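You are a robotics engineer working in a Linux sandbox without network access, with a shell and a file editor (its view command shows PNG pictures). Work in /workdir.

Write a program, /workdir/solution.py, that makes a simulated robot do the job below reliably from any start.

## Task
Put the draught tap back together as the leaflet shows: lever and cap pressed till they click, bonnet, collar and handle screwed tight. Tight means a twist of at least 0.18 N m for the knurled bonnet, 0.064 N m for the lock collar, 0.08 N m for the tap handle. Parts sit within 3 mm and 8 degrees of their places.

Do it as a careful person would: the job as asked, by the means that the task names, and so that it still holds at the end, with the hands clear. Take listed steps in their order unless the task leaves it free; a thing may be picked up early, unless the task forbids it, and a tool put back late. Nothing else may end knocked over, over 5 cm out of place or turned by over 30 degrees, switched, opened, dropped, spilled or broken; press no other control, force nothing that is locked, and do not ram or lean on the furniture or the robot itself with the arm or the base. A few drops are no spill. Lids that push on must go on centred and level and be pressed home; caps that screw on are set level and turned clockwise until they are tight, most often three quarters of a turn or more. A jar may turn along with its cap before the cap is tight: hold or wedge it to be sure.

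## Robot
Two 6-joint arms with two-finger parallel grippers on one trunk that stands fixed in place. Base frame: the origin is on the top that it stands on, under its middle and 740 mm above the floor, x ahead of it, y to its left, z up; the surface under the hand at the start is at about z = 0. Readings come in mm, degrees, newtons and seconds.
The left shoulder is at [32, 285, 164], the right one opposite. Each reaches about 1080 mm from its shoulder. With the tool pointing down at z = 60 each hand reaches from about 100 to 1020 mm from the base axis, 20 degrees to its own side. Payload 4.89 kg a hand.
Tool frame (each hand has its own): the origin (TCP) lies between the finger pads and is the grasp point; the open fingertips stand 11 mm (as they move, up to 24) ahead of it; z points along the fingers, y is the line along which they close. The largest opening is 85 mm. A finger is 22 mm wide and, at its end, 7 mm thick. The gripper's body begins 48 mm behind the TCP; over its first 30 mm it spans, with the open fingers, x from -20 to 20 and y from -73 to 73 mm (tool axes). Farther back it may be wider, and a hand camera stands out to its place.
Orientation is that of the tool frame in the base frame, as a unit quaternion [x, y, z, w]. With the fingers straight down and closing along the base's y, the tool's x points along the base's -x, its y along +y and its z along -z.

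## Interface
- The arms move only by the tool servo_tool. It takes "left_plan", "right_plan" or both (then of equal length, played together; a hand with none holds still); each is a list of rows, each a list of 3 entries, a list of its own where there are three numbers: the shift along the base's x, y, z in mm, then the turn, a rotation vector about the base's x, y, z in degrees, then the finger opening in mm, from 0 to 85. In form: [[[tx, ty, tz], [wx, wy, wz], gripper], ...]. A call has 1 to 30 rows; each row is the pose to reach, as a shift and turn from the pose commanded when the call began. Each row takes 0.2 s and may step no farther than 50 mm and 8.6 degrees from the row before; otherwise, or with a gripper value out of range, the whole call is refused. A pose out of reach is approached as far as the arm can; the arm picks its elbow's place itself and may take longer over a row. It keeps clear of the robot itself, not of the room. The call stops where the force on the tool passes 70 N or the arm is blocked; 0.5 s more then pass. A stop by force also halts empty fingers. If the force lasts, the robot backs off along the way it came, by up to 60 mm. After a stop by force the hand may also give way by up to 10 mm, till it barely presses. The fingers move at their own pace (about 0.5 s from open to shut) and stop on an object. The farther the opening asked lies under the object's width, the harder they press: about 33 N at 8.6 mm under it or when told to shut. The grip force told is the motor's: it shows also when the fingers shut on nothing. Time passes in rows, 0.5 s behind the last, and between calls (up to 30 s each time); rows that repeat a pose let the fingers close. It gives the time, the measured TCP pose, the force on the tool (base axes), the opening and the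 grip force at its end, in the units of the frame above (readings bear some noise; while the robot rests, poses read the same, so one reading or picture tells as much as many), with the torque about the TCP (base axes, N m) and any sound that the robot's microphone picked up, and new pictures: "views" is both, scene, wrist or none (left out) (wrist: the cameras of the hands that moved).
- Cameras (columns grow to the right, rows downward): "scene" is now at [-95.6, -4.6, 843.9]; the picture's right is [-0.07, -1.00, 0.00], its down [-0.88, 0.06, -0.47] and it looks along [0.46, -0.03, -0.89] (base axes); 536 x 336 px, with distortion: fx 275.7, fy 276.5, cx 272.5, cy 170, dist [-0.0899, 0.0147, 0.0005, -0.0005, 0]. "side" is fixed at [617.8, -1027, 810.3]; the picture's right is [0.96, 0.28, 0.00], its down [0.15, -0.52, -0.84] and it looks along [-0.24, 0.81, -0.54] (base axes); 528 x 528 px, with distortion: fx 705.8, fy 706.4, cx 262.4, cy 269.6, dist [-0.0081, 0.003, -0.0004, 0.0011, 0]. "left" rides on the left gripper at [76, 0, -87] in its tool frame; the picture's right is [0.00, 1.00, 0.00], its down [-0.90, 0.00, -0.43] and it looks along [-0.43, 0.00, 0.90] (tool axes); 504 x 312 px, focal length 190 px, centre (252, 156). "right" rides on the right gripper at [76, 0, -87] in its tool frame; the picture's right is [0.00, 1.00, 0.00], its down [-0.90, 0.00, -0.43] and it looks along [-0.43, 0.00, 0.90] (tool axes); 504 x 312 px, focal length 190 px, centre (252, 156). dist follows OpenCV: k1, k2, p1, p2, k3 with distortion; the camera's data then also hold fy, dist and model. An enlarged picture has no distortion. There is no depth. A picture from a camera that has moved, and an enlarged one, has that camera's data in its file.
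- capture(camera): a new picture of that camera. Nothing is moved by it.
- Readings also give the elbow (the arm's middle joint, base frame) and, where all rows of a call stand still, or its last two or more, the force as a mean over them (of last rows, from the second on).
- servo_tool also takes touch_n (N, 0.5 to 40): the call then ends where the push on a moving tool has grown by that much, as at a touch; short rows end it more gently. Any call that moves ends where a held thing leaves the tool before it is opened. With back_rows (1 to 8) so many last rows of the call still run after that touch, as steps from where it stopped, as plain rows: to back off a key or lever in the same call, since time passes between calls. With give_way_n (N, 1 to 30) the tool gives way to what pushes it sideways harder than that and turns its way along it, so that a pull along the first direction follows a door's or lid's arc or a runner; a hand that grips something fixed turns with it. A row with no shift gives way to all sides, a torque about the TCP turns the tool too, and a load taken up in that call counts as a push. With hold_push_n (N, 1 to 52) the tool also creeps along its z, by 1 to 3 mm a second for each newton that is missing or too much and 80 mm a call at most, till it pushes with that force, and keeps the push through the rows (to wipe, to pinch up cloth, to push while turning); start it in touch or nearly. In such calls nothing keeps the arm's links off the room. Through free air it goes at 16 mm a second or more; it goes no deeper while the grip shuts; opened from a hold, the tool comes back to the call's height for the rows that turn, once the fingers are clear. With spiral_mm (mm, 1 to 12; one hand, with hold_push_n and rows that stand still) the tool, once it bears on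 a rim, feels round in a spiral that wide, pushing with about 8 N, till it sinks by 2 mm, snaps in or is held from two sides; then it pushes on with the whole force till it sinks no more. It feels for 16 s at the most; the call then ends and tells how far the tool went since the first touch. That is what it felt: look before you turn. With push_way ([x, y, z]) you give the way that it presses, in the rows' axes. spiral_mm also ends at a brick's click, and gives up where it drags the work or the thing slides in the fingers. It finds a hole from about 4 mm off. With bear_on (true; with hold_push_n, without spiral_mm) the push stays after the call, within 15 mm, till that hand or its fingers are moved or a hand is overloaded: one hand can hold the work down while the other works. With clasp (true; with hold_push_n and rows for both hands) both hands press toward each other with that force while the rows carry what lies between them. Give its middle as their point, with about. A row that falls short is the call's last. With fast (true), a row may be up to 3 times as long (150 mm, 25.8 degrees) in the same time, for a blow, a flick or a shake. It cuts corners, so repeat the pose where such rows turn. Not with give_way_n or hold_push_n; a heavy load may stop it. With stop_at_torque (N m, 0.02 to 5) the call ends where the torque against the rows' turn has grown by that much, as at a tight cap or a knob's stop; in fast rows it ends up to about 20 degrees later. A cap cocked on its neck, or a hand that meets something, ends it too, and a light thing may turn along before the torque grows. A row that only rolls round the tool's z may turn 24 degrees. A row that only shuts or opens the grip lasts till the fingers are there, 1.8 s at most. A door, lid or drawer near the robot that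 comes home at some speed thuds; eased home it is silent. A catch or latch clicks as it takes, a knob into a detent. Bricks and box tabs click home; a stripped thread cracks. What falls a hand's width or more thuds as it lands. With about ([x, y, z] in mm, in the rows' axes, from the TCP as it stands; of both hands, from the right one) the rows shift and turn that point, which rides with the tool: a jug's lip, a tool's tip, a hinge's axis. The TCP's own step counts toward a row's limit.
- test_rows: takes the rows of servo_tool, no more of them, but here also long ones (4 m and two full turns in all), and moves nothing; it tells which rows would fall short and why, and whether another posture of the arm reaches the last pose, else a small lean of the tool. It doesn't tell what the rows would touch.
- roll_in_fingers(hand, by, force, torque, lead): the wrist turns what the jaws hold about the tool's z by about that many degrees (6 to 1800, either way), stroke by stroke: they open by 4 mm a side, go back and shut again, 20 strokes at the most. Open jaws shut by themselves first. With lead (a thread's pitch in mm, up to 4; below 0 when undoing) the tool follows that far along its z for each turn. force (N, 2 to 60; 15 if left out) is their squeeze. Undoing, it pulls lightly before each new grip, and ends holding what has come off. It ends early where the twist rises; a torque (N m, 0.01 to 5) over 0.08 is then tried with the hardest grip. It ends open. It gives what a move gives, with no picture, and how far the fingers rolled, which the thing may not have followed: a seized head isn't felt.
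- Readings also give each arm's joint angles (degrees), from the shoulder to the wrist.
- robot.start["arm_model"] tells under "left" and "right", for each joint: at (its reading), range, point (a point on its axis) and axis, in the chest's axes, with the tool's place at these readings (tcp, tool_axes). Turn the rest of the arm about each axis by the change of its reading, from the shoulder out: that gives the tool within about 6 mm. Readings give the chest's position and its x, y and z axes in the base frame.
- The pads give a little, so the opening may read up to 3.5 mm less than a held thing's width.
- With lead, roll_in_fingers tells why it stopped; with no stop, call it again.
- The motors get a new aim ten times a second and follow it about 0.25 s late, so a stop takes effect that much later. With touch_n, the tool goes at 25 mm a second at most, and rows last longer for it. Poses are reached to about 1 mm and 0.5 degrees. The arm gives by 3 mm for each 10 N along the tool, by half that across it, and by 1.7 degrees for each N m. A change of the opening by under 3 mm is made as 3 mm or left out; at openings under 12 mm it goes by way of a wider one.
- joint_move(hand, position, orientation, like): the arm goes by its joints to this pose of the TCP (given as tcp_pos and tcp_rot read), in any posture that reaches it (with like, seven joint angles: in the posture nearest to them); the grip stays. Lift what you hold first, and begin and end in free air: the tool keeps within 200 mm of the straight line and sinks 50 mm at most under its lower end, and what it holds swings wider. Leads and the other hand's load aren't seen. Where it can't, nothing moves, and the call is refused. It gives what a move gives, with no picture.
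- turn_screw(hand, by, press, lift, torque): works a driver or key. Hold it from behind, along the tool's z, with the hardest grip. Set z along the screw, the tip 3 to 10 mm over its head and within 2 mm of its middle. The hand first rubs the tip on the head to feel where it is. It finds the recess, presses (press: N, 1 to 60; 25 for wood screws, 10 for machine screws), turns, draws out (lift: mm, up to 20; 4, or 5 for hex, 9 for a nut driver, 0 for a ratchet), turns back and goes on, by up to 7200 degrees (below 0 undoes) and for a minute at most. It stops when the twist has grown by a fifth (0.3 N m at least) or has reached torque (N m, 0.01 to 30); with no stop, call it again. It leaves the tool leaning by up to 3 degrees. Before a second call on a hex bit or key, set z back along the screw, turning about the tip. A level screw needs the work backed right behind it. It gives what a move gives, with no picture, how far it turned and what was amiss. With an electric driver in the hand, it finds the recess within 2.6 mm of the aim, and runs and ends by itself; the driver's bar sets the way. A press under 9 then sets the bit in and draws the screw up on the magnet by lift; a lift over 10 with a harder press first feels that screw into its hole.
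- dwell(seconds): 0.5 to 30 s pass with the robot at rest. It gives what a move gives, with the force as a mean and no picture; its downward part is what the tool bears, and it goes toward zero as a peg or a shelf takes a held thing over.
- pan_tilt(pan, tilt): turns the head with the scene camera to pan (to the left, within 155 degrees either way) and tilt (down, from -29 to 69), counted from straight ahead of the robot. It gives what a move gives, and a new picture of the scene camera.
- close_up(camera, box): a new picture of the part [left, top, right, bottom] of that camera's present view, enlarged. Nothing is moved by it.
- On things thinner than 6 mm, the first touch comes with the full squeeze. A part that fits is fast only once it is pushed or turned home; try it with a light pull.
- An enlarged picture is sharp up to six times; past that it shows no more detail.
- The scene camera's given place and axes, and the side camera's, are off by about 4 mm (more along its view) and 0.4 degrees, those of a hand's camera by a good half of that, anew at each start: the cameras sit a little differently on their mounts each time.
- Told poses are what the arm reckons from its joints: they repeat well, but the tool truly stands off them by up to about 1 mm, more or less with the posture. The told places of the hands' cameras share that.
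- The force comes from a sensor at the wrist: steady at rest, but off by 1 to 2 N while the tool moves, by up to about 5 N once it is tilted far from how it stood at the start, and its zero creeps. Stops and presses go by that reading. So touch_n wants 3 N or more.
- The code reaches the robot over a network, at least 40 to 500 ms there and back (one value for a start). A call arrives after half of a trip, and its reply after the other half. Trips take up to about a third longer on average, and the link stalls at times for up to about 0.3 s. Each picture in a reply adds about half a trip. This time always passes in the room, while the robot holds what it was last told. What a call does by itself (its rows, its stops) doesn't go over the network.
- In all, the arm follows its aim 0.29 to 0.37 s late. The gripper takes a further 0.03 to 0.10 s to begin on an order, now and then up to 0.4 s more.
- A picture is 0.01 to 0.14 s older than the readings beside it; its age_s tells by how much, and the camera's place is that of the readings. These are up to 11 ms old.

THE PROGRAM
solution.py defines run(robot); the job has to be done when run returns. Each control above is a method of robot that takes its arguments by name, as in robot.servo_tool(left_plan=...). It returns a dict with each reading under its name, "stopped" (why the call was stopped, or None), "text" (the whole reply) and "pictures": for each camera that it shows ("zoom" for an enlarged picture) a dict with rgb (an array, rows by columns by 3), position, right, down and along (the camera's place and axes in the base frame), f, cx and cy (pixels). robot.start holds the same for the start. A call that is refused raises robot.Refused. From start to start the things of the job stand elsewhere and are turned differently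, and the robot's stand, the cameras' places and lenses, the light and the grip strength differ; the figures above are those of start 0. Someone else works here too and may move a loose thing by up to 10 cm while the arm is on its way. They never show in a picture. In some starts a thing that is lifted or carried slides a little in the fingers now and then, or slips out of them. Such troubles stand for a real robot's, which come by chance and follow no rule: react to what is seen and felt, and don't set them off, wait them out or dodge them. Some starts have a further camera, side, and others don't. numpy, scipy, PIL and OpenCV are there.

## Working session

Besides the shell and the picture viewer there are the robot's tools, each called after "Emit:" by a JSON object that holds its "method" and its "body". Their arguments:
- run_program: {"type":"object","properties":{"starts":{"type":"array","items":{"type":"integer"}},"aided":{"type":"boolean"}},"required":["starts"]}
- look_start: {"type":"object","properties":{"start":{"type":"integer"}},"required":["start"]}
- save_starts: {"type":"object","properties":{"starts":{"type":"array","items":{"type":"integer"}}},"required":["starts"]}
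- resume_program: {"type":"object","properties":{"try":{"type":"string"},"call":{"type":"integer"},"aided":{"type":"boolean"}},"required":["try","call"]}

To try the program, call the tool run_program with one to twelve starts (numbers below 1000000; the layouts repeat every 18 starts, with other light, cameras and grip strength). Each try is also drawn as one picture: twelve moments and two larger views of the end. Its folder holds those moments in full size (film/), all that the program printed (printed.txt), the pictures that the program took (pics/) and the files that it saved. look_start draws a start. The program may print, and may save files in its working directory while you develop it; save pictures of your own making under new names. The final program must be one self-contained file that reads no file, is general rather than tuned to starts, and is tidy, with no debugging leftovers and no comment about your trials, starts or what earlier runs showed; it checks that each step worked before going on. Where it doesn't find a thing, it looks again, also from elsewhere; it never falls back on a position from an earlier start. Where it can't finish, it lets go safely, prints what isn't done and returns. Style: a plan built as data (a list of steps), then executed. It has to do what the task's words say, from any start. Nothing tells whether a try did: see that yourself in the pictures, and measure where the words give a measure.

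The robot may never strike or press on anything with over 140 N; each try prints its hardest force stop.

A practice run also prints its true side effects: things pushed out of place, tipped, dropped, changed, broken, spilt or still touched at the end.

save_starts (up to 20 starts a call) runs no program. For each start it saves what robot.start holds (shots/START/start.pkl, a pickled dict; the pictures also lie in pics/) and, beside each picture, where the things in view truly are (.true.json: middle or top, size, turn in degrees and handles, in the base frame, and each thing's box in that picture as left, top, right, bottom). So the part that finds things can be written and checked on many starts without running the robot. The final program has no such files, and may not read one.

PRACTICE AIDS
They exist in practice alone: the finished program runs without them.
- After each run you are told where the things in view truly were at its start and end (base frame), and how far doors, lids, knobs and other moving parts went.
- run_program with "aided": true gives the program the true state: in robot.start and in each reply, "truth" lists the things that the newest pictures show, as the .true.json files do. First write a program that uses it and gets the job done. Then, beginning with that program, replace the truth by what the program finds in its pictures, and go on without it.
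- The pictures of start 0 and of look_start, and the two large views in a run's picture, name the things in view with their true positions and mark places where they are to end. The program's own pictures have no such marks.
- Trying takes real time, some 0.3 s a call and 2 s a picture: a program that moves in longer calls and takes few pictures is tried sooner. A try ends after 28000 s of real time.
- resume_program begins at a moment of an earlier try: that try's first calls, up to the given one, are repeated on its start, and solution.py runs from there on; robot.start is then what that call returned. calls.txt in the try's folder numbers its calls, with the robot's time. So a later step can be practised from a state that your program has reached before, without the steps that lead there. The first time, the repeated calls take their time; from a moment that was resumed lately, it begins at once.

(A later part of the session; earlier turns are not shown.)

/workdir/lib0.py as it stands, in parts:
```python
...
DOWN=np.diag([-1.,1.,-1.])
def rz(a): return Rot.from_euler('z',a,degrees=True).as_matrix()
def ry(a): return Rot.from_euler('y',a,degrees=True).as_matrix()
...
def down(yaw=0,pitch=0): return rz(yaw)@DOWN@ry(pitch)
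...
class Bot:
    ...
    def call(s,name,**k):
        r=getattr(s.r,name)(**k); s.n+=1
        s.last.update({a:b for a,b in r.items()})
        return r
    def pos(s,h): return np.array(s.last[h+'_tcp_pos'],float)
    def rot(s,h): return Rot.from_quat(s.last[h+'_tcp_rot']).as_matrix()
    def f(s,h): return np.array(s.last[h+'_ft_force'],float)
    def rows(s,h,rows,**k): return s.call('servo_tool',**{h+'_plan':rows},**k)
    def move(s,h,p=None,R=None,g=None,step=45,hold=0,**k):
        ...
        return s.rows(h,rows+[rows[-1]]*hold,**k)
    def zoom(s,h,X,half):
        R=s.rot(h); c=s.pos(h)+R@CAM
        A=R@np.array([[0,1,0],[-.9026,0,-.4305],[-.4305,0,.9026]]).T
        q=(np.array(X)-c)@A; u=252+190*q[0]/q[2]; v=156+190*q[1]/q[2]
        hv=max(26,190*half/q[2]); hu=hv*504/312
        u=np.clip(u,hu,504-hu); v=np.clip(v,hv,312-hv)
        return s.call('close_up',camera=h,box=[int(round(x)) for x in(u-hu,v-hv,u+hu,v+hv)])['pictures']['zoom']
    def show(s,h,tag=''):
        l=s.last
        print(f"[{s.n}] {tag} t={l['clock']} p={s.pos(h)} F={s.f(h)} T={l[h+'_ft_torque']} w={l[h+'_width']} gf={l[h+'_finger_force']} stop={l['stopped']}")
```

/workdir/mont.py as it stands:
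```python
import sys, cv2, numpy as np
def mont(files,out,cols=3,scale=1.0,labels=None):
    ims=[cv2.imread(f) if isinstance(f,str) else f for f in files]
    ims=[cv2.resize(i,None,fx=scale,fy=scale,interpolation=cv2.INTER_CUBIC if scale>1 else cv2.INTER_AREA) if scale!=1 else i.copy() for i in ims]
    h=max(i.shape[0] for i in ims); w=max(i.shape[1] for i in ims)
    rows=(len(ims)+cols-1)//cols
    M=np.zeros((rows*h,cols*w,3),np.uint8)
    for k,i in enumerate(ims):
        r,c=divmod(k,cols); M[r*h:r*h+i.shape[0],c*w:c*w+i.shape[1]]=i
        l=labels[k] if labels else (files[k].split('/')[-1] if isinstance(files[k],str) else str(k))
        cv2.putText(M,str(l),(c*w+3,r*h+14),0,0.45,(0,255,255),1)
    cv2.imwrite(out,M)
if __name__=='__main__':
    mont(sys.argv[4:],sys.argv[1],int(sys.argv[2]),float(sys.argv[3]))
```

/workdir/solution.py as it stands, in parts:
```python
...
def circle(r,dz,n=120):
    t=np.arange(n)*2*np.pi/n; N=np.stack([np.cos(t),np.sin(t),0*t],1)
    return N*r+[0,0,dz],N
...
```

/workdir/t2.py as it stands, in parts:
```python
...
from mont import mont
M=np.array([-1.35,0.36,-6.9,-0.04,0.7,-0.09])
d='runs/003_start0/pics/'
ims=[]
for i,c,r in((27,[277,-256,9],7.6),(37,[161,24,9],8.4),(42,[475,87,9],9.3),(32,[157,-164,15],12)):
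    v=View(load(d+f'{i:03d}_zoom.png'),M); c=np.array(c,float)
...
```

View /workdir/v/a.png

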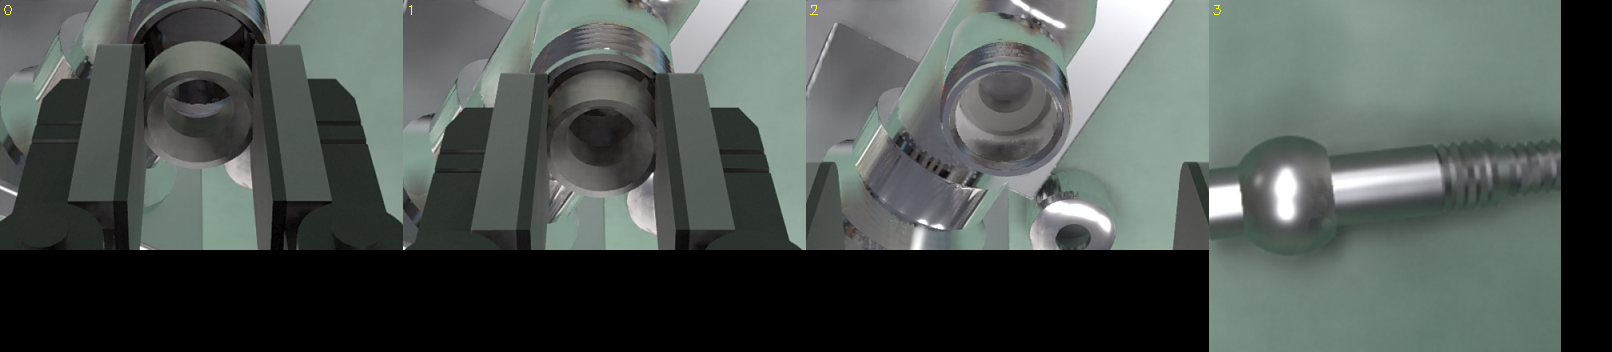

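```bash
cd /workdir; python3 - <<'E'
s=open('lib0.py').read()
a=s.index('    def rows(s'); b=s.index('    def zoom(s')
s=s[:a]+'''    def sync(s,h,k=1.):
        p,R=s.cmd[h]
        s.cmd[h]=(p+k*(s.pos(h)-p),Rot.from_rotvec(k*Rot.from_matrix(s.rot(h)@R.T).as_rotvec()).as_matrix()@R)
    def rows(s,h,rows,**k):
        r=s.call('servo_tool',**{h+'_plan':rows},**k)
        p,R=s.cmd[h]; s.cmd[h]=(p+rows[-1][0],Rot.from_rotvec(rows[-1][1],degrees=True).as_matrix()@R)
        if r['stopped'] or 'hold_push_n' in k or 'give_way_n' in k or np.linalg.norm(s.cmd[h][0]-s.pos(h))>3: s.sync(h)
        elif np.linalg.norm(rows[-1][0])>2: s.sync(h,.3)
        return r
    def move(s,h,p=None,R=None,g=None,step=45,hold=1,**k):
        if g is not None: s.grip[h]=g
        while True:
            d=np.zeros(3) if p is None else np.array(p,float)-s.cmd[h][0]
            w=np.zeros(3) if R is None else Rot.from_matrix(R@s.cmd[h][1].T).as_rotvec(degrees=True)
            n=max(1,int(np.ceil(max(np.linalg.norm(d)/step,np.linalg.norm(w)/8))))
            m=min(n,30-hold)
            rows=[[(d*i/n).tolist(),(w*i/n).tolist(),s.grip[h]] for i in range(1,m+1)]
            r=s.rows(h,rows+[rows[-1]]*hold,**k)
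            if m==n or r['stopped']: return r
    def shift(s,h,d,n=1,w=(0,0,0),g=None,hold=0,**k):
        if g is not None: s.grip[h]=g
        d=np.array(d,float);w=np.array(w,float)
        rows=[[(d*i/n).tolist(),(w*i/n).tolist(),s.grip[h]] for i in range(1,n+1)]
        return s.rows(h,rows+[rows[-1]]*hold,**k)
'''+s[b:]
s=s.replace("s.n=0\n","s.n=0\n        s.cmd={h:(s.pos(h),s.rot(h)) for h in('left','right')}\n")
s=s.replace("stop={l['stopped']}\")","{[x for x in l['text'].split(chr(10)) if not x.startswith(('left_','right_','chest','head','clock','right joints','left joints'))]}\")")
s+='''
M=np.array([-1.35,0.36,-6.9,-0.04,0.7,-0.09])
N=np.array([324.95,-30.48,118.5])
'''
open('lib0.py','w').write(s)
E
cat > main.py <<'E'
def run(robot):
    b=Bot(robot); h='right'
    ball=np.array([339.9,-134.4,7.5]); yaw=6.7
    u=rz(yaw)@np.array([np.cos(np.radians(7)),0,-np.sin(np.radians(7))])
    G=ball+u*(35.5-11.6); C=np.array([G[0],G[1],1.0])
    R=down(yaw,0); R=rz(yaw)@ry(52)@DOWN
    print(R)
    p=C-R@np.array([-11,0,24.])
    b.move(h,p+[0,0,120],R,g=24); b.move(h,p+[0,0,15]); b.show(h,'above'); print(b.last['right_joint angles'])
    b.zoom(h,G,25)
    b.move(h,p,step=3,touch_n=4); b.show(h,'down')
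    b.shift(h,[0,0,0],g=0); b.show(h,'grip')
    Rg=b.rot(h); pg=b.pos(h); foot=Rg.T@(ball-11.6*u-pg); ax=Rg.T@u; print(foot,ax)
    b.zoom(h,G-u*10,25)
    b.move(h,p+[0,0,190]); b.show(h,'up')
    th=np.degrees(np.arctan2(-ax[0],-ax[2])); print('theta',th)
    R=rz(30)@ry(-th)@DOWN; print(R@ax)
    b.move(h,N+[0,0,40]-R@foot,R); b.move(h,N+[0,0,4]-R@foot); b.show(h,'over');print(b.last['right_joint angles'])
    b.zoom(h,N+[0,0,15],25)
    b.call('close_up',camera='side',box=[235,245,295,305])
    b.move(h,N+[0,0,-24]-R@foot,step=1.5,touch_n=4); b.show(h,'in'); print('foot',b.pos(h)+b.rot(h)@foot-N)
    b.zoom(h,N+[0,0,10],25)
    b.call('close_up',camera='side',box=[235,245,295,305])
E
cat lib0.py vis0.py main.py > solution.py
cat > last.py <<'E'
import sys,glob,cv2,numpy as np
from mont import mont
d=sorted(glob.glob('runs/*'))[-1] if len(sys.argv)<4 else sys.argv[3]
f=sorted(glob.glob(d+'/pics/*zoom.png'))
ims=[(255*(cv2.imread(x)/255.)**.7).astype(np.uint8) for x in f]
ims=[cv2.resize(i,None,fx=312/i.shape[0],fy=312/i.shape[0],interpolation=cv2.INTER_AREA) for i in ims]
mont(ims,'v/a.png',int(sys.argv[1]),float(sys.argv[2]),[x.split('/')[-1][:3] for x in f])
E
```

```text
(no output)
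```

Emit:
{"method": "resume_program", "body": {"try": "runs/005_start0", "call": 27}}

```text
start 0: the program ran to its end; ended at 56 s after 14 calls; force stops 0; side effects: tap lever is still touched; picture: runs/007_start0/film.png
truly, at the start (base frame, mm): ball seat middle [161.0, 24.0, 5.0], turned -77.0 degrees; bearing cup middle [277.0, -256.0, 5.0], turned -169.0 degrees; ball lever middle [352.0, -132.0, 6.0], turned -60.0 degrees; knurled bonnet middle [400.0, 40.0, 9.0], turned -94.0 degrees; lock collar middle [475.0, 87.0, 5.0], turned -102.0 degrees; tap handle middle [525.0, -263.0, 58.0], turned -52.0 degrees; handle cap middle [157.0, -164.0, 10.0], turned -43.0 degrees; tap leaflet middle [618.0, 79.0, 133.0], turned -95.0 degrees; drying board middle [503.0, -235.0, 14.0], turned -52.0 degrees
truly, at the end (base frame, mm): bearing cup middle [277.0, -256.0, 5.0], turned -169.0 degrees; ball lever middle [325.0, -30.0, 136.0], turned -135.0 degrees; knurled bonnet middle [400.0, 40.0, 9.0], turned -94.0 degrees; lock collar middle [475.0, 87.0, 5.0], turned -102.0 degrees; tap handle middle [525.0, -263.0, 58.0], turned -52.0 degrees; handle cap middle [157.0, -164.0, 10.0], turned -43.0 degrees; drying board middle [503.0, -235.0, 14.0], turned -52.0 degrees; tap leaflet middle [630.0, 76.0, 133.0], turned -92.0 degrees
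[[-0.61 -0.12 -0.78]
 [-0.07  0.99 -0.09]
 [ 0.79  0.   -0.62]]
[2] above t=39.8 p=[ 375.4 -130.5   39.7] F=[0.7 2.2 0.6] T=[-0.2, 0.0, 0.26] w=24.0 gf=0.1 []
[18.5, 31.5, 0.0, 100.0, 80.1, 80.5, 7.3]
[4] down t=42.5 p=[ 375.6 -130.7   24.5] F=[1.  2.2 0.8] T=[-0.21, 0.02, 0.28] w=24.0 gf=0.1 []
[5] grip t=43.8 p=[ 375.6 -130.7   24.5] F=[1.1 1.9 0.5] T=[-0.19, 0.06, 0.24] w=8.3 gf=33.0 []
[16.87  0.34 46.96] [-0.71  0.   -0.71]
[7] up t=46.4 p=[ 375.8 -130.   215. ] F=[ 0.8  2.2 -0.4] T=[-0.23, 0.09, 0.26] w=8.3 gf=32.6 []
theta 44.95654512261574
[-0.  0.  1.]
[9] over t=51.4 p=[306.9 -41.5 168. ] F=[-0.4 -2.5 -0.3] T=[0.24, -0.02, 0.18] w=8.3 gf=32.4 []
[45.9, -3.0, 0.0, 147.1, 187.8, 101.3, 11.3]
[12] in t=55.1 p=[307.  -41.3 156.4] F=[ 0.1 -2.   0.7] T=[0.25, -0.06, 0.19] w=8.3 gf=32.8 ["stopped in row 11 (right hand): the force on the tool changed by as much as was asked; the commanded pose now lies on the row's line, as far along as the tool got"]
foot [ 0.3  -0.1  -7.29]
```

```bash
cd /workdir; python3 last.py 3 1
```

```text
(no output)
```

View /workdir/v/a.png

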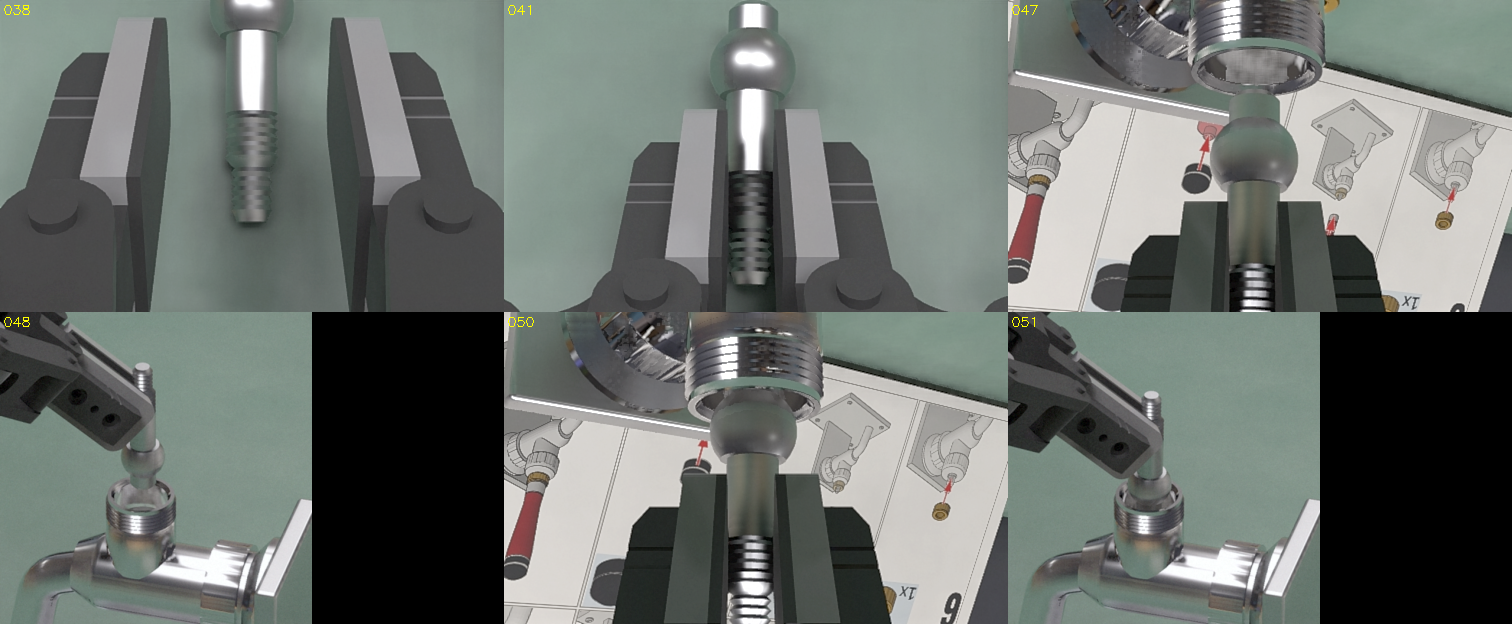

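```bash
cd /workdir; tail -n 2 runs/007_start0/calls.txt; cat > main.py <<'E'
def run(robot):
    b=Bot(robot); h='right'; b.grip[h]=0
    foot=np.array([16.87,0.34,46.96])
    for i in range(14):
        r=b.shift(h,[0,0,-1.5],n=2,hold=2); b.show(h,f"foot {b.pos(h)+b.rot(h)@foot-N} cmd {b.cmd[h][0][2]:.1f}")
        if b.f(h)[2]>28: break
    b.zoom(h,N+[0,0,10],25)
    b.call('close_up',camera='side',box=[235,245,295,305])
E
cat lib0.py vis0.py main.py > solution.py
```

```text
40 55.4 s close_up
41 55.7 s close_up
```

Emit:
{"method": "resume_program", "body": {"try": "runs/007_start0", "call": 41}}

```text
start 0: the program ran to its end; ended at 81 s after 16 calls; force stops 0; side effects: tap lever is still touched; picture: runs/008_start0/film.png
truly, at the start (base frame, mm): ball seat middle [161.0, 24.0, 5.0], turned -77.0 degrees; bearing cup middle [277.0, -256.0, 5.0], turned -169.0 degrees; ball lever middle [352.0, -132.0, 6.0], turned -60.0 degrees; knurled bonnet middle [400.0, 40.0, 9.0], turned -94.0 degrees; lock collar middle [475.0, 87.0, 5.0], turned -102.0 degrees; tap handle middle [525.0, -263.0, 58.0], turned -52.0 degrees; handle cap middle [157.0, -164.0, 10.0], turned -43.0 degrees; tap leaflet middle [618.0, 79.0, 133.0], turned -95.0 degrees; drying board middle [503.0, -235.0, 14.0], turned -52.0 degrees
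truly, at the end (base frame, mm): bearing cup middle [277.0, -256.0, 5.0], turned -169.0 degrees; ball lever middle [325.0, -30.0, 123.0], turned -135.0 degrees; knurled bonnet middle [400.0, 40.0, 9.0], turned -94.0 degrees; lock collar middle [475.0, 87.0, 5.0], turned -102.0 degrees; tap handle middle [525.0, -263.0, 58.0], turned -52.0 degrees; handle cap middle [157.0, -164.0, 10.0], turned -43.0 degrees; drying board middle [503.0, -235.0, 14.0], turned -52.0 degrees; tap leaflet middle [630.0, 76.0, 133.0], turned -92.0 degrees
[1] foot [ 0.38 -0.18 -7.25] cmd 154.9 t=57.5 p=[307.  -41.4 156.4] F=[-0.2 -2.3  2.9] T=[0.25, -0.09, 0.17] w=8.3 gf=33.3 []
[2] foot [ 0.38 -0.08 -9.75] cmd 153.4 t=59.3 p=[307.  -41.3 153.9] F=[-0.2 -2.2  2.1] T=[0.27, -0.08, 0.19] w=8.3 gf=32.6 []
[3] foot [  0.38   0.02 -11.35] cmd 151.9 t=61.0 p=[307.  -41.2 152.3] F=[ 0.  -2.1  2.3] T=[0.25, -0.04, 0.2] w=8.3 gf=32.9 []
[4] foot [  0.28  -0.08 -13.05] cmd 150.4 t=62.8 p=[306.9 -41.3 150.6] F=[-0.1 -2.3  1.8] T=[0.3, -0.12, 0.2] w=8.3 gf=33.0 []
[5] foot [  0.11   0.13 -13.64] cmd 148.9 t=64.5 p=[306.7 -41.1 150. ] F=[-0.3 -2.4  3.8] T=[0.27, -0.15, 0.16] w=8.3 gf=32.8 []
[6] foot [  0.19  -0.05 -14.2 ] cmd 147.4 t=66.2 p=[306.7 -41.3 149.4] F=[-0.4 -2.4  5.4] T=[0.29, -0.15, 0.17] w=8.3 gf=32.9 []
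[7] foot [  0.07   0.18 -14.83] cmd 145.9 t=68.0 p=[306.5 -41.2 148.7] F=[-0.4 -2.1  7.8] T=[0.3, -0.22, 0.14] w=8.3 gf=33.3 []
[8] foot [  0.06   0.2  -15.3 ] cmd 148.2 t=69.7 p=[306.4 -41.2 148.2] F=[-0.2 -2.3  9.8] T=[0.34, -0.22, 0.18] w=8.3 gf=32.7 []
[9] foot [  0.25   0.02 -15.95] cmd 146.7 t=71.4 p=[306.5 -41.4 147.5] F=[-0.3 -2.5 11.6] T=[0.34, -0.25, 0.16] w=8.3 gf=32.7 []
[10] foot [ -0.23  -0.33 -19.66] cmd 145.2 t=73.2 p=[306.2 -41.6 143.9] F=[-0.6 -1.8  6.4] T=[0.29, -0.21, 0.18] w=8.3 gf=32.6 ['heard: snap']
[11] foot [ -0.24  -0.2  -19.9 ] cmd 143.7 t=74.9 p=[306.1 -41.6 143.6] F=[-0.5 -2.4  9.6] T=[0.33, -0.24, 0.2] w=8.3 gf=32.1 []
[12] foot [  0.02  -0.09 -19.94] cmd 142.2 t=76.7 p=[306.3 -41.6 143.5] F=[-2.9 -2.4 12.8] T=[0.37, -0.24, 0.22] w=8.3 gf=32.8 []
[13] foot [  0.13   0.15 -20.29] cmd 140.7 t=78.4 p=[306.3 -41.4 143.1] F=[-0.8 -2.6 14.7] T=[0.37, -0.33, 0.19] w=8.3 gf=32.8 []
[14] foot [  0.67   0.51 -20.34] cmd 142.9 t=80.1 p=[306.6 -41.2 142.9] F=[-3.4 -2.7 19.4] T=[0.45, -0.41, 0.19] w=8.3 gf=32.3 []
```

```bash
cd /workdir; python3 last.py 3 1
```

```text
(no output)
```

View /workdir/v/a.png

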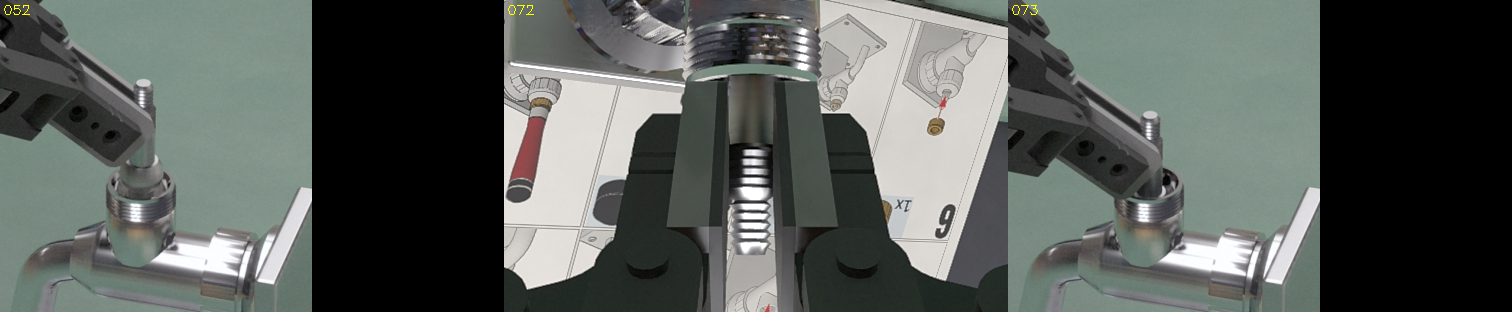

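```bash
cd /workdir; cat > vis0.py <<'E'
from scipy.optimize import least_squares
from scipy.ndimage import gaussian_filter1d
UP = np.array([0., 0., 1.])


def unit(v):
    v = np.asarray(v, float)
    return v / np.maximum(np.linalg.norm(v, axis=-1, keepdims=True), 1e-9)


def across(axis):
    """Two unit vectors square to an axis and to each other."""
    a = unit(np.cross(axis, np.eye(3)[np.argmin(np.abs(axis))]))
    return a, np.cross(axis, a)


class View:
    """A picture with its camera; mount is the camera's error (mm and degrees, in its own axes)."""

    def __init__(self, pic, mount=np.zeros(6)):
        self.pic, self.rgb, self.dist = pic, np.ascontiguousarray(pic['rgb']), pic.get('dist')
        told = np.array([pic['right'], pic['down'], pic['along']], float).T
        self.eye = np.array(pic['position'], float) + told @ mount[:3]
        self.axes = told @ Rot.from_rotvec(mount[3:], degrees=True).as_matrix()
        self.f = np.array([pic['f'], pic.get('fy', pic['f'])], float)
        self.c = np.array([pic['cx'], pic['cy']], float)

    def project(self, points):
        q = (np.asarray(points, float) - self.eye) @ self.axes
        xy = q[..., :2] / np.maximum(q[..., 2:], 1e-3)
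        if self.dist is not None:
            r2 = np.minimum((xy ** 2).sum(-1, keepdims=True), 2.5)
            xy = xy * (1 + self.dist[0] * r2 + self.dist[1] * r2 ** 2)
        return self.c + self.f * xy

    def sees(self, points, margin=2):
        uv = self.project(points)
        return ((uv > margin) & (uv < np.array(self.rgb.shape[1::-1]) - margin)).all(-1)

    def sample(self, points):
        uv = (self.project(points) - .5).astype(np.float32)
        return cv2.remap(self.rgb, uv[..., 0], uv[..., 1], cv2.INTER_LINEAR, borderMode=cv2.BORDER_REPLICATE)

    def onto(self, points, origin, normal=UP):
        """Where the lines of sight through the points meet a plane."""
        d = np.asarray(points, float) - self.eye
        return self.eye + d * (((origin - self.eye) @ normal) / (d @ normal))[..., None]


class Shape:
    """A turned part, given by its closed outline of (radius, height), anticlockwise."""

    def __init__(self, outline, faint=()):
        self.p = np.array(outline, float)
        self.step = np.roll(self.p, -1, 0) - self.p
        self.normal = unit(self.step[:, ::-1] * [1, -1])
        self.sharp = (self.normal * np.roll(self.normal, 1, 0)).sum(1) < .88
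        self.sharp[list(faint)] = False
        self.radius, self.low, self.height = self.p[:, 0].max(), self.p[:, 1].min(), self.p[:, 1].max()
        solid = np.zeros((int((self.height - self.low) * 10) + 9, int(self.radius * 10) + 5), np.uint8)
        cv2.fillPoly(solid, [np.round((self.p - [0, self.low - .4]) * 10).astype(np.int32)], 1)
        self.solid = cv2.erode(solid, np.ones((3, 3), np.uint8)) > 0

    def edges(self, base, axis, eye, gap=.6):
        """Points and tangents of the creases and outlines that show from the eye."""
        frame = np.array([*across(axis), axis])
        e = frame @ (eye - base)
        far, bearing = np.hypot(e[0], e[1]) + 1e-6, np.arctan2(e[1], e[0])
        offset = self.normal[:, 1] * (e[2] - self.p[:, 1]) - self.normal[:, 0] * self.p[:, 0]
        points, tangents = [], []
        for i, (r, z) in enumerate(self.p):
            t = np.linspace(0, 2 * np.pi, int(2 * np.pi * r / gap), endpoint=False)
            front = [self.normal[k, 0] * far * np.cos(t - bearing) + offset[k] > 0 for k in (i - 1, i)]
            t = t[(front[0] != front[1]) | (self.sharp[i] & front[0])]
            points.append(np.c_[r * np.cos(t), r * np.sin(t), z + 0 * t])
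            tangents.append(np.c_[-np.sin(t), np.cos(t), 0 * t])
            if r + self.step[i, 0] / 2 > .5 and abs(offset[i]) < abs(self.normal[i, 0]) * far:
                n = max(1, int(np.linalg.norm(self.step[i]) / gap))
                line = self.p[i] + np.outer((np.arange(n) + .5) / n, self.step[i])
                for t in bearing + np.arccos(-offset[i] / (self.normal[i, 0] * far)) * np.array([1, -1]):
                    turn = np.array([[np.cos(t), np.sin(t), 0], [0, 0, 1]])
                    points.append(line @ turn)
                    tangents.append(np.tile(unit(self.step[i]) @ turn, (n, 1)))
        points, tangents = np.vstack(points), np.vstack(tangents)
        ray = points[:, None] + unit(e - points)[:, None] * np.arange(.5, 45, .7)[:, None]
        col = np.minimum(np.hypot(ray[..., 0], ray[..., 1]) * 10 + .5, self.solid.shape[1] - 1).astype(int)
        row = np.clip((ray[..., 2] - self.low + .45) * 10, 0, self.solid.shape[0] - 1).astype(int)
        shown = ~self.solid[row, col].any(1)
        return base + points[shown] @ frame, tangents[shown] @ frame


class Patch:
    """The edge directions in a picture round a point, on a plane that faces the camera."""

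    def __init__(self, view, centre, half, res):
        self.view, self.centre, self.res, self.n = view, np.asarray(centre, float), res, int(half / res)
        self.normal = unit(view.eye - centre)
        self.basis = np.array(across(self.normal))
        ticks = np.arange(-self.n, self.n + 1) * res
        grid = self.centre + np.stack(np.meshgrid(ticks, ticks), -1) @ self.basis
        pixel = np.linalg.norm(view.eye - centre) / view.f[0]
        blur = max(res, .7 * pixel)
        log = cv2.GaussianBlur(np.log(view.sample(grid).astype(np.float32) + 12), (0, 0), blur / res)
        gx, gy = cv2.Sobel(log, -1, 1, 0) * (blur / res / 8), cv2.Sobel(log, -1, 0, 1) * (blur / res / 8)
        size = np.sqrt((gx * gx + gy * gy).mean(2)) + 1e-6
        weight = view.sees(grid) / (size * (size + .04))
        self.field = ((gy * gy - gx * gx).mean(2) * weight, -2 * (gx * gy).mean(2) * weight)

    def flat(self, points):
        return (self.view.onto(points, self.centre, self.normal) - self.centre) @ self.basis.T / self.res

    def match(self, points, tangents, anchor, reach):
        """Slides model edges over the patch; gives the best score and where the anchor then shows."""
        at = self.flat(points)
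        d = self.flat(points + .1 * tangents) - at
        twice, at = 2 * np.arctan2(d[:, 1], d[:, 0]), at - self.flat(anchor)
        m = int(np.abs(at).max()) + 2
        cell, part = np.floor(at).astype(int) + m, at - np.floor(at)
        score = 0
        for field, value in zip(self.field, (np.cos(twice), np.sin(twice))):
            kernel = np.zeros((2 * m + 1, 2 * m + 1), np.float32)
            for dx, dy in np.ndindex(2, 2):
                share = np.abs((1 - dx - part[:, 0]) * (1 - dy - part[:, 1]))
                np.add.at(kernel, (cell[:, 1] + dy, cell[:, 0] + dx), share * value / len(at))
            score = score + cv2.filter2D(field.astype(np.float32), -1, kernel, borderType=cv2.BORDER_CONSTANT)
        k = min(self.n, int(reach / self.res))
        score = score[self.n - k:self.n + k + 1, self.n - k:self.n + k + 1]
        y, x = np.unravel_index(score.argmax(), score.shape)
        return float(score[y, x]), self.centre + (np.array([x, y]) - k) * self.res @ self.basis


def snap(view, points, tangents, reach):
    """The picture's nearest edge beside each model point: its place, the way across it and its weight."""
    normals = unit(np.cross(tangents, view.eye - points))
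    blur = max(.08, .7 * np.linalg.norm(view.eye - points[0]) / view.f[0])
    s = np.arange(-reach - 3 * blur, reach + 3 * blur, .03)
    line = points[:, None] + normals[:, None] * s[:, None]
    log = sum(np.log(view.sample(line + tangents[:, None] * t).astype(np.float32) + 12) for t in (-.25, 0, .25)) / 3
    slope = np.linalg.norm(gaussian_filter1d(log, blur / .03, axis=1, order=1), axis=2) * blur / .03
    strength = slope / (slope + .06) * ((slope >= np.roll(slope, 1, 1)) & (slope > np.roll(slope, -1, 1)))
    best = (strength * np.exp(-(s / reach) ** 2) * (np.abs(s) < reach)).argmax(1)
    each = np.arange(len(points))
    return line[each, best], normals, strength[each, best] * view.sees(points)


def refine(views, shape, pose, spread, hidden=None, reaches=(.7, .4, .3)):
    """Fits pose(x) -> (base, axis) to the views, x being about 0 +- spread; gives base, axis and a score."""
    x = np.zeros(len(spread))
    for reach in reaches:
        base, axis = pose(x)
        seen = []
        for view in views:
            points, tangents = shape.edges(base, axis, view.eye)
            keep = np.ones(len(points), bool) if hidden is None else ~hidden(view.eye, points)
            seen.append((points[keep], *snap(view, points[keep], tangents[keep], reach)))
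        points, found, normals, weight = (np.concatenate(a) for a in zip(*seen))

        def miss(y):
            b, a = pose(y)
            turn = Rot.from_rotvec(np.cross(axis, a))
            return ((b + turn.apply(points - base) - found) * normals).sum(1)

        x = least_squares(lambda y: np.r_[miss(y) * weight / .15, 3 * y / spread], x, loss='soft_l1').x
    return (*pose(x), float((weight * np.exp(-(miss(x) / .2) ** 2)).mean()))


def locate(view, shape, base, reach, heights=(0,), hidden=None):
    """Finds an upright part near base; gives its base and a score."""
    middle = UP * (shape.height + shape.low) / 2
    res = max(.12, reach / 60)
    patch = Patch(view, base + middle, reach + np.hypot(shape.radius, (shape.height - shape.low) / 2) + 3, res)
    tries = []
    for dz in heights:
        guess = view.onto(base + middle, base + middle + UP * dz) - middle
        points, tangents = shape.edges(guess, UP, view.eye)
        keep = np.ones(len(points), bool) if hidden is None else ~hidden(view.eye, points)
        score, at = patch.match(points[keep], tangents[keep], guess + middle, reach)
        tries.append((score, view.onto(at, guess + middle) - middle))
    guess = max(tries, key=lambda t: t[0])[1]
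    spread = [2, 2, 2 if len(heights) > 1 else .05]
    base, _, score = refine([view], shape, lambda x: (guess + x, UP), spread, hidden)
    return base, score
E
cat > shapes.py <<'E'
BALL = [(7.5 * np.cos(a), 11.6 + 7.5 * np.sin(a)) for a in np.radians(np.linspace(-54, 41, 7))]
SHAPES = {
    'neck': Shape([(0, -22), (12, -22), (12, -.8), (11.4, 0), (10.05, 0), (9.2, -1.5), (9.2, -20), (0, -20)], faint=[1, 2]),
    'seat': Shape([(4.9, 0), (8.65, 0), (8.65, 9), (7.5, 9), (4.9, 6.2)]),
    'cup': Shape([(4.8, 0), (8.6, 0), (8.6, 8.2), (7.8, 9), (5.7, 9), (4.8, 8.1)]),
    'collar': Shape([(4.7, 0), (9.2, 0), (10, .8), (10, 8.2), (9.2, 9), (5.5, 9), (4.7, 8.2)]),
    'cap': Shape([(0, 0), (12, 0), (12, 15), (7, 19), (0, 19)]),
    'bonnet': Shape([(12.2, 0), (15, 0), (15, 12), (14, 15), (8.5, 17.7), (5.7, 18), (5.7, 14.5), (12.2, 14.5)]),
    'handle': Shape([(0, 0), (8.5, 0), (8.5, 10), (8.3, 18), (11, 55), (12, 80), (11.6, 87), (5, 87), (5, 94.5), (3.8, 96), (0, 96)]),
    'lever': Shape([(0, 0), (3.3, 0), (4.4, 1.2), *BALL, (4.4, 16.6), (4.4, 30.2), (4.1, 37.6), (3.1, 39), (3.1, 46.5), (2.3, 48), (0, 48)]),
}
E
cat > dbg.py <<'E'
def overlay(v,shape,base,axis=UP,size=320,hidden=None,gamma=.6):
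    P,T=shape.edges(base,axis,v.eye,gap=1.0)
    if hidden is not None: P=P[~hidden(v.eye,P)]
    uv=v.project(P); lo,hi=uv.min(0),uv.max(0); c=(lo+hi)/2; half=(hi-lo).max()*.62; k=size/2/half
    A=np.array([[k,0,size/2-k*(c[0]-.5)],[0,k,size/2-k*(c[1]-.5)]])
    im=cv2.warpAffine((255*(v.rgb[:,:,::-1]/255.)**gamma).astype(np.uint8),A,(size,size),flags=cv2.INTER_CUBIC)
    for q in (uv-c)*k+size/2: cv2.circle(im,(int(q[0]*8),int(q[1]*8)),8,(0,0,255) ,-1,cv2.LINE_AA,3)
    return im
E
cat > main.py <<'E'
def tips(w): return np.interp(w,[0,17,24,30,40,85],[24,24,23.6,23.2,22.3,10.6])
def pick(b,h,name,xy,z0,tipz,w,yaw,wo=None):
    S=SHAPES[name]; wo=wo or w+12
    b.move(h,[*b.pos(h)[:2],max(b.pos(h)[2],200)]); b.move(h,[*xy,200],down(yaw),g=50); b.move(h,[*xy,z0+S.height+50])
    v=View(b.zoom(h,[*xy,z0+S.height*.7],20),M); c,s=locate(v,S,np.array([*xy,z0]),5); print(name,c,s)
    cv2.imwrite(f'o_{name}.png',overlay(v,S,c))
    b.move(h,[c[0],c[1],z0+S.height+28],g=wo,hold=3); b.move(h,[c[0],c[1],z0+tipz+tips(w)],step=5,touch_n=5); b.show(h,'down')
    b.shift(h,[0,0,0],g=max(0,w-9)); b.show(h,'grip'); off=c-b.pos(h)
    b.move(h,[c[0],c[1],220-off[2]]); return off
def inhand(b,h,name,off):
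    S=SHAPES[name]; p=b.pos(h); v=View(b.zoom(h,p+off+UP*S.height*.7,18),M); c,s=locate(v,S,p+off,3,np.arange(-2,2.1,1)); print('in hand',c-p,'expected',off,s)
    cv2.imwrite(f'h_{name}.png',overlay(v,S,c))
def run(robot):
    b=Bot(robot); h='right'; b.grip[h]=0
    b.move(h,b.pos(h)+[0,0,1],g=24,hold=4); b.move(h,b.pos(h)+[-20,-10,40]); b.move(h,N+[0,0,85],down(30),g=50); b.zoom(h,N+[0,0,10],22)
    off=pick(b,h,'cup',[277,-256],0,4,17,30)
    b.move(h,N+[0,0,40]-off,down(30)); b.move(h,N+[0,0,32]-off); inhand(b,h,'cup',off)
    b.move(h,N+[0,0,-8]-off,step=2,touch_n=4); b.show(h,f'cup base {b.pos(h)+off-N}')
    b.shift(h,[0,0,0],g=26); b.move(h,N+[0,0,85],g=50); b.zoom(h,N+[0,0,10],22)
    off=pick(b,h,'bonnet',[400,40],0,4,30,60)
    b.move(h,N+[0,0,40]-off,down(30)); b.move(h,N+[0,0,32]-off); inhand(b,h,'bonnet',off)
    b.move(h,N+[0,0,-14]-off,step=2,touch_n=4); b.show(h,f'bonnet base {b.pos(h)+off-N}')
    b.call('close_up',camera='side',box=[235,245,295,305])
E
cat lib0.py vis0.py shapes.py dbg.py main.py > solution.py; cat runs/008_start0/calls.txt | tail -n 8
```

```text
50 71.4 s servo_tool
51 73.2 s servo_tool
52 74.9 s servo_tool
53 76.7 s servo_tool
54 78.4 s servo_tool
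55 80.1 s servo_tool
56 80.4 s close_up
57 80.7 s close_up
```

Emit:
{"method": "resume_program", "body": {"try": "runs/008_start0", "call": 52}}

```text
start 0: the program ran to its end; ended at 128 s after 32 calls; force stops 0; side effects: tap bonnet is still touched; picture: runs/009_start0/film.png
truly, at the start (base frame, mm): ball seat middle [161.0, 24.0, 5.0], turned -77.0 degrees; bearing cup middle [277.0, -256.0, 5.0], turned -169.0 degrees; ball lever middle [352.0, -132.0, 6.0], turned -60.0 degrees; knurled bonnet middle [400.0, 40.0, 9.0], turned -94.0 degrees; lock collar middle [475.0, 87.0, 5.0], turned -102.0 degrees; tap handle middle [525.0, -263.0, 58.0], turned -52.0 degrees; handle cap middle [157.0, -164.0, 10.0], turned -43.0 degrees; tap leaflet middle [618.0, 79.0, 133.0], turned -95.0 degrees; drying board middle [503.0, -235.0, 14.0], turned -52.0 degrees
truly, at the end (base frame, mm): bearing cup middle [325.0, -30.0, 120.0], turned -168.0 degrees; ball lever middle [325.0, -30.0, 123.0], turned -135.0 degrees; knurled bonnet middle [325.0, -30.0, 125.0], turned -123.0 degrees; lock collar middle [475.0, 87.0, 5.0], turned -102.0 degrees; tap handle middle [525.0, -263.0, 58.0], turned -52.0 degrees; handle cap middle [157.0, -164.0, 10.0], turned -43.0 degrees; drying board middle [503.0, -235.0, 14.0], turned -52.0 degrees; tap leaflet middle [630.0, 76.0, 133.0], turned -92.0 degrees
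cup [ 276.38 -256.61    0.  ] 0.5002312011479297
[10] down t=90.4 p=[ 276.3 -256.2   28.2] F=[ 0.1 -0.2 -0.2] T=[0.02, 0.01, 0.02] w=29.1 gf=0.0 []
[11] grip t=91.8 p=[ 276.3 -256.2   28.2] F=[-0.2  0.1 -0.1] T=[-0.01, -0.04, 0.03] w=16.6 gf=25.2 []
in hand [  0.36   0.07 -29.32] expected [  0.08  -0.41 -28.2 ] 0.48128353083528297
[16] cup base [ 0.73  0.07 -3.1 ] t=102.8 p=[325.6 -30.  143.6] F=[-0.3  0.   0.5] T=[0.02, -0.03, 0.0] w=16.6 gf=24.8 ["stopped in row 20 (right hand): the force on the tool changed by as much as was asked; the commanded pose now lies on the row's line, as far along as the tool got"]
bonnet [399.68  39.7    0.  ] 0.28645664466139853
[25] down t=115.2 p=[399.9  40.3  27.4] F=[ 0.  -0.2  0. ] T=[0.02, 0.0, 0.0] w=41.9 gf=0.0 []
[26] grip t=117.2 p=[399.9  40.2  27.5] F=[ 0.2  2.7 -0.1] T=[0.08, 0.01, 0.0] w=30.1 gf=32.5 []
in hand [  0.27  -0.07 -28.65] expected [ -0.22  -0.5  -27.5 ] 0.4641859921478837
[31] bonnet base [ 0.03 -0.12 -2.5 ] t=128.0 p=[325.2 -30.1 143.5] F=[-0.3 -0.1  0.1] T=[-0.03, -0.08, -0.02] w=30.1 gf=32.6 ["stopped in row 20 (right hand): the force on the tool changed by as much as was asked; the commanded pose now lies on the row's line, as far along as the tool got"]
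```

```bash
cd /workdir; cat > last.py <<'E'
import sys,glob,cv2,numpy as np
from mont import mont
d=sorted(glob.glob('runs/*'))[-1]
f=sorted(glob.glob(d+'/pics/*zoom.png'))
sel=eval(sys.argv[3]) if len(sys.argv)>3 else range(len(f))
f=[f[i] for i in sel]
ims=[(255*(cv2.imread(x)/255.)**.7).astype(np.uint8) for x in f]
g=sorted(glob.glob(d+'/?_*.png')); ims+=[cv2.imread(x) for x in g]
ims=[cv2.resize(i,None,fx=312/i.shape[0],fy=312/i.shape[0],interpolation=cv2.INTER_AREA) for i in ims]
ims=[i[:,max(0,i.shape[1]//2-156):i.shape[1]//2+156] for i in ims]
mont(ims,'v/a.png',int(sys.argv[1]),float(sys.argv[2]),[x.split('/')[-1][:8] for x in f+g])
E
python3 last.py 4 1 '[0,3,-1]'
```

```text
(no output)
```

View /workdir/v/a.png

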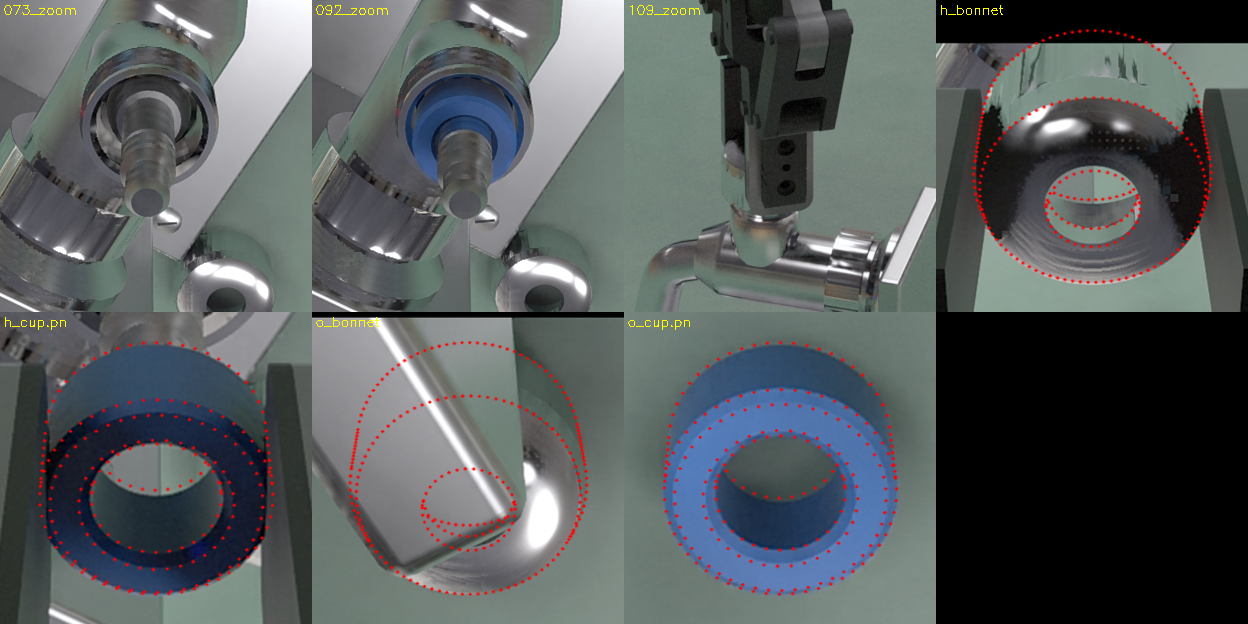

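```bash
cd /workdir; tail -n 1 runs/009_start0/calls.txt; cat > main.py <<'E'
def run(robot):
    b=Bot(robot); h='right'; b.grip[h]=21
    b.shift(h,[0,0,0],n=3,hold_push_n=5); b.show(h,'push')
    tot=0
    for i in range(4):
        r=b.shift(h,[0,0,0],n=3,w=[0,0,-30],hold_push_n=5,stop_at_torque=.15); tot+=30; b.show(h,f"turn {tot} j7 {b.last['right_joint angles'][6]}")
    for i in range(4):
        r=b.call('roll_in_fingers',hand=h,by=360,force=20,torque=.22,lead=1.5); b.show(h,f"roll j7 {b.last['right_joint angles'][6]}")
        if i==0: print([k for k in r if not k.startswith(('left','right'))])
        if 'twist' in r['text']: break
    b.call('close_up',camera='side',box=[235,245,295,305])
E
cat lib0.py vis0.py shapes.py dbg.py main.py > solution.py
```

```text
84 128.2 s close_up
```

Emit:
{"method": "resume_program", "body": {"try": "runs/009_start0", "call": 84}}

```text
start 0: the program ran to its end; ended at 255 s after 10 calls; force stops 0; side effects: none; picture: runs/010_start0/film.png
truly, at the start (base frame, mm): ball seat middle [161.0, 24.0, 5.0], turned -77.0 degrees; bearing cup middle [277.0, -256.0, 5.0], turned -169.0 degrees; ball lever middle [352.0, -132.0, 6.0], turned -60.0 degrees; knurled bonnet middle [400.0, 40.0, 9.0], turned -94.0 degrees; lock collar middle [475.0, 87.0, 5.0], turned -102.0 degrees; tap handle middle [525.0, -263.0, 58.0], turned -52.0 degrees; handle cap middle [157.0, -164.0, 10.0], turned -43.0 degrees; tap leaflet middle [618.0, 79.0, 133.0], turned -95.0 degrees; drying board middle [503.0, -235.0, 14.0], turned -52.0 degrees
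truly, at the end (base frame, mm): bearing cup middle [325.0, -30.0, 120.0], turned -170.0 degrees; ball lever middle [325.0, -30.0, 122.0], turned -137.0 degrees; knurled bonnet middle [325.0, -30.0, 118.0], turned 122.0 degrees; lock collar middle [475.0, 87.0, 5.0], turned -102.0 degrees; tap handle middle [525.0, -263.0, 58.0], turned -52.0 degrees; handle cap middle [157.0, -164.0, 10.0], turned -43.0 degrees; drying board middle [503.0, -235.0, 14.0], turned -52.0 degrees; tap leaflet middle [630.0, 76.0, 133.0], turned -92.0 degrees
[1] push t=129.9 p=[325.4 -30.2 143.4] F=[-1.5 -0.9  5.2] T=[-0.05, -0.06, -0.02] w=30.1 gf=32.2 []
[2] turn 30 j7 39.0 t=131.5 p=[325.5 -30.4 143.2] F=[-0.9 -0.9  2.6] T=[-0.04, -0.05, 0.06] w=30.1 gf=32.2 []
[3] turn 60 j7 69.2 t=133.0 p=[325.4 -30.6 143.1] F=[-0.8 -4.   3.1] T=[-0.01, 0.0, 0.04] w=30.1 gf=32.7 []
[4] turn 90 j7 99.3 t=134.6 p=[325.  -30.8 143.1] F=[-0.9 -4.5  6.1] T=[0.01, 0.06, 0.04] w=30.1 gf=32.5 []
[5] turn 120 j7 129.2 t=136.3 p=[324.8 -30.9 143. ] F=[-0.4 -3.8  3.2] T=[-0.01, 0.01, 0.05] w=30.1 gf=32.3 []
[6] roll j7 129.2 t=165.8 p=[324.8 -30.2 141.6] F=[-0.3 -0.1 -0.2] T=[0.01, -0.04, -0.01] w=44.8 gf=0.0 ['fingers rolled: 360.0', 'strokes: 3']
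['stopped', 'text', 'clock', 'chest position', 'chest axes', 'head pan, tilt', 'fingers rolled', 'strokes', 'pictures']
[7] roll j7 128.7 t=195.4 p=[325.  -30.4 139.7] F=[-0.1  0.  -0.5] T=[0.0, -0.01, 0.01] w=44.8 gf=0.0 ['fingers rolled: 360.0', 'strokes: 3']
[8] roll j7 128.7 t=225.2 p=[324.8 -30.2 138.6] F=[ 0.2 -0.2  0.1] T=[0.03, 0.03, 0.01] w=44.8 gf=0.0 ['fingers rolled: 360.0', 'strokes: 3']
[9] roll j7 128.6 t=254.5 p=[324.8 -30.6 137.5] F=[-0.2  0.2 -0.2] T=[-0.05, -0.04, 0.0] w=44.8 gf=0.2 ['fingers rolled: 360.0', 'strokes: 3']
```

```bash
cd /workdir; tail -n 1 runs/010_start0/calls.txt; cat > main.py <<'E'
def run(robot):
    b=Bot(robot); h='right'
    b.move(h,R=down(90),g=40)
    b.shift(h,[0,0,0],g=21); b.call('dwell',seconds=.5); b.show(h,'grip')
    tot=0
    for i in range(24):
        r=b.shift(h,[0,0,-.04],n=1,w=[0,0,-10],hold=2); tot+=10; b.show(h,f"turn {tot} j7 {b.last['right_joint angles'][6]}")
        if b.last[h+'_ft_torque'][2]>.26: break
    b.call('close_up',camera='side',box=[235,245,295,305])
E
cat lib0.py vis0.py shapes.py dbg.py main.py > solution.py
```

```text
94 254.7 s close_up
```

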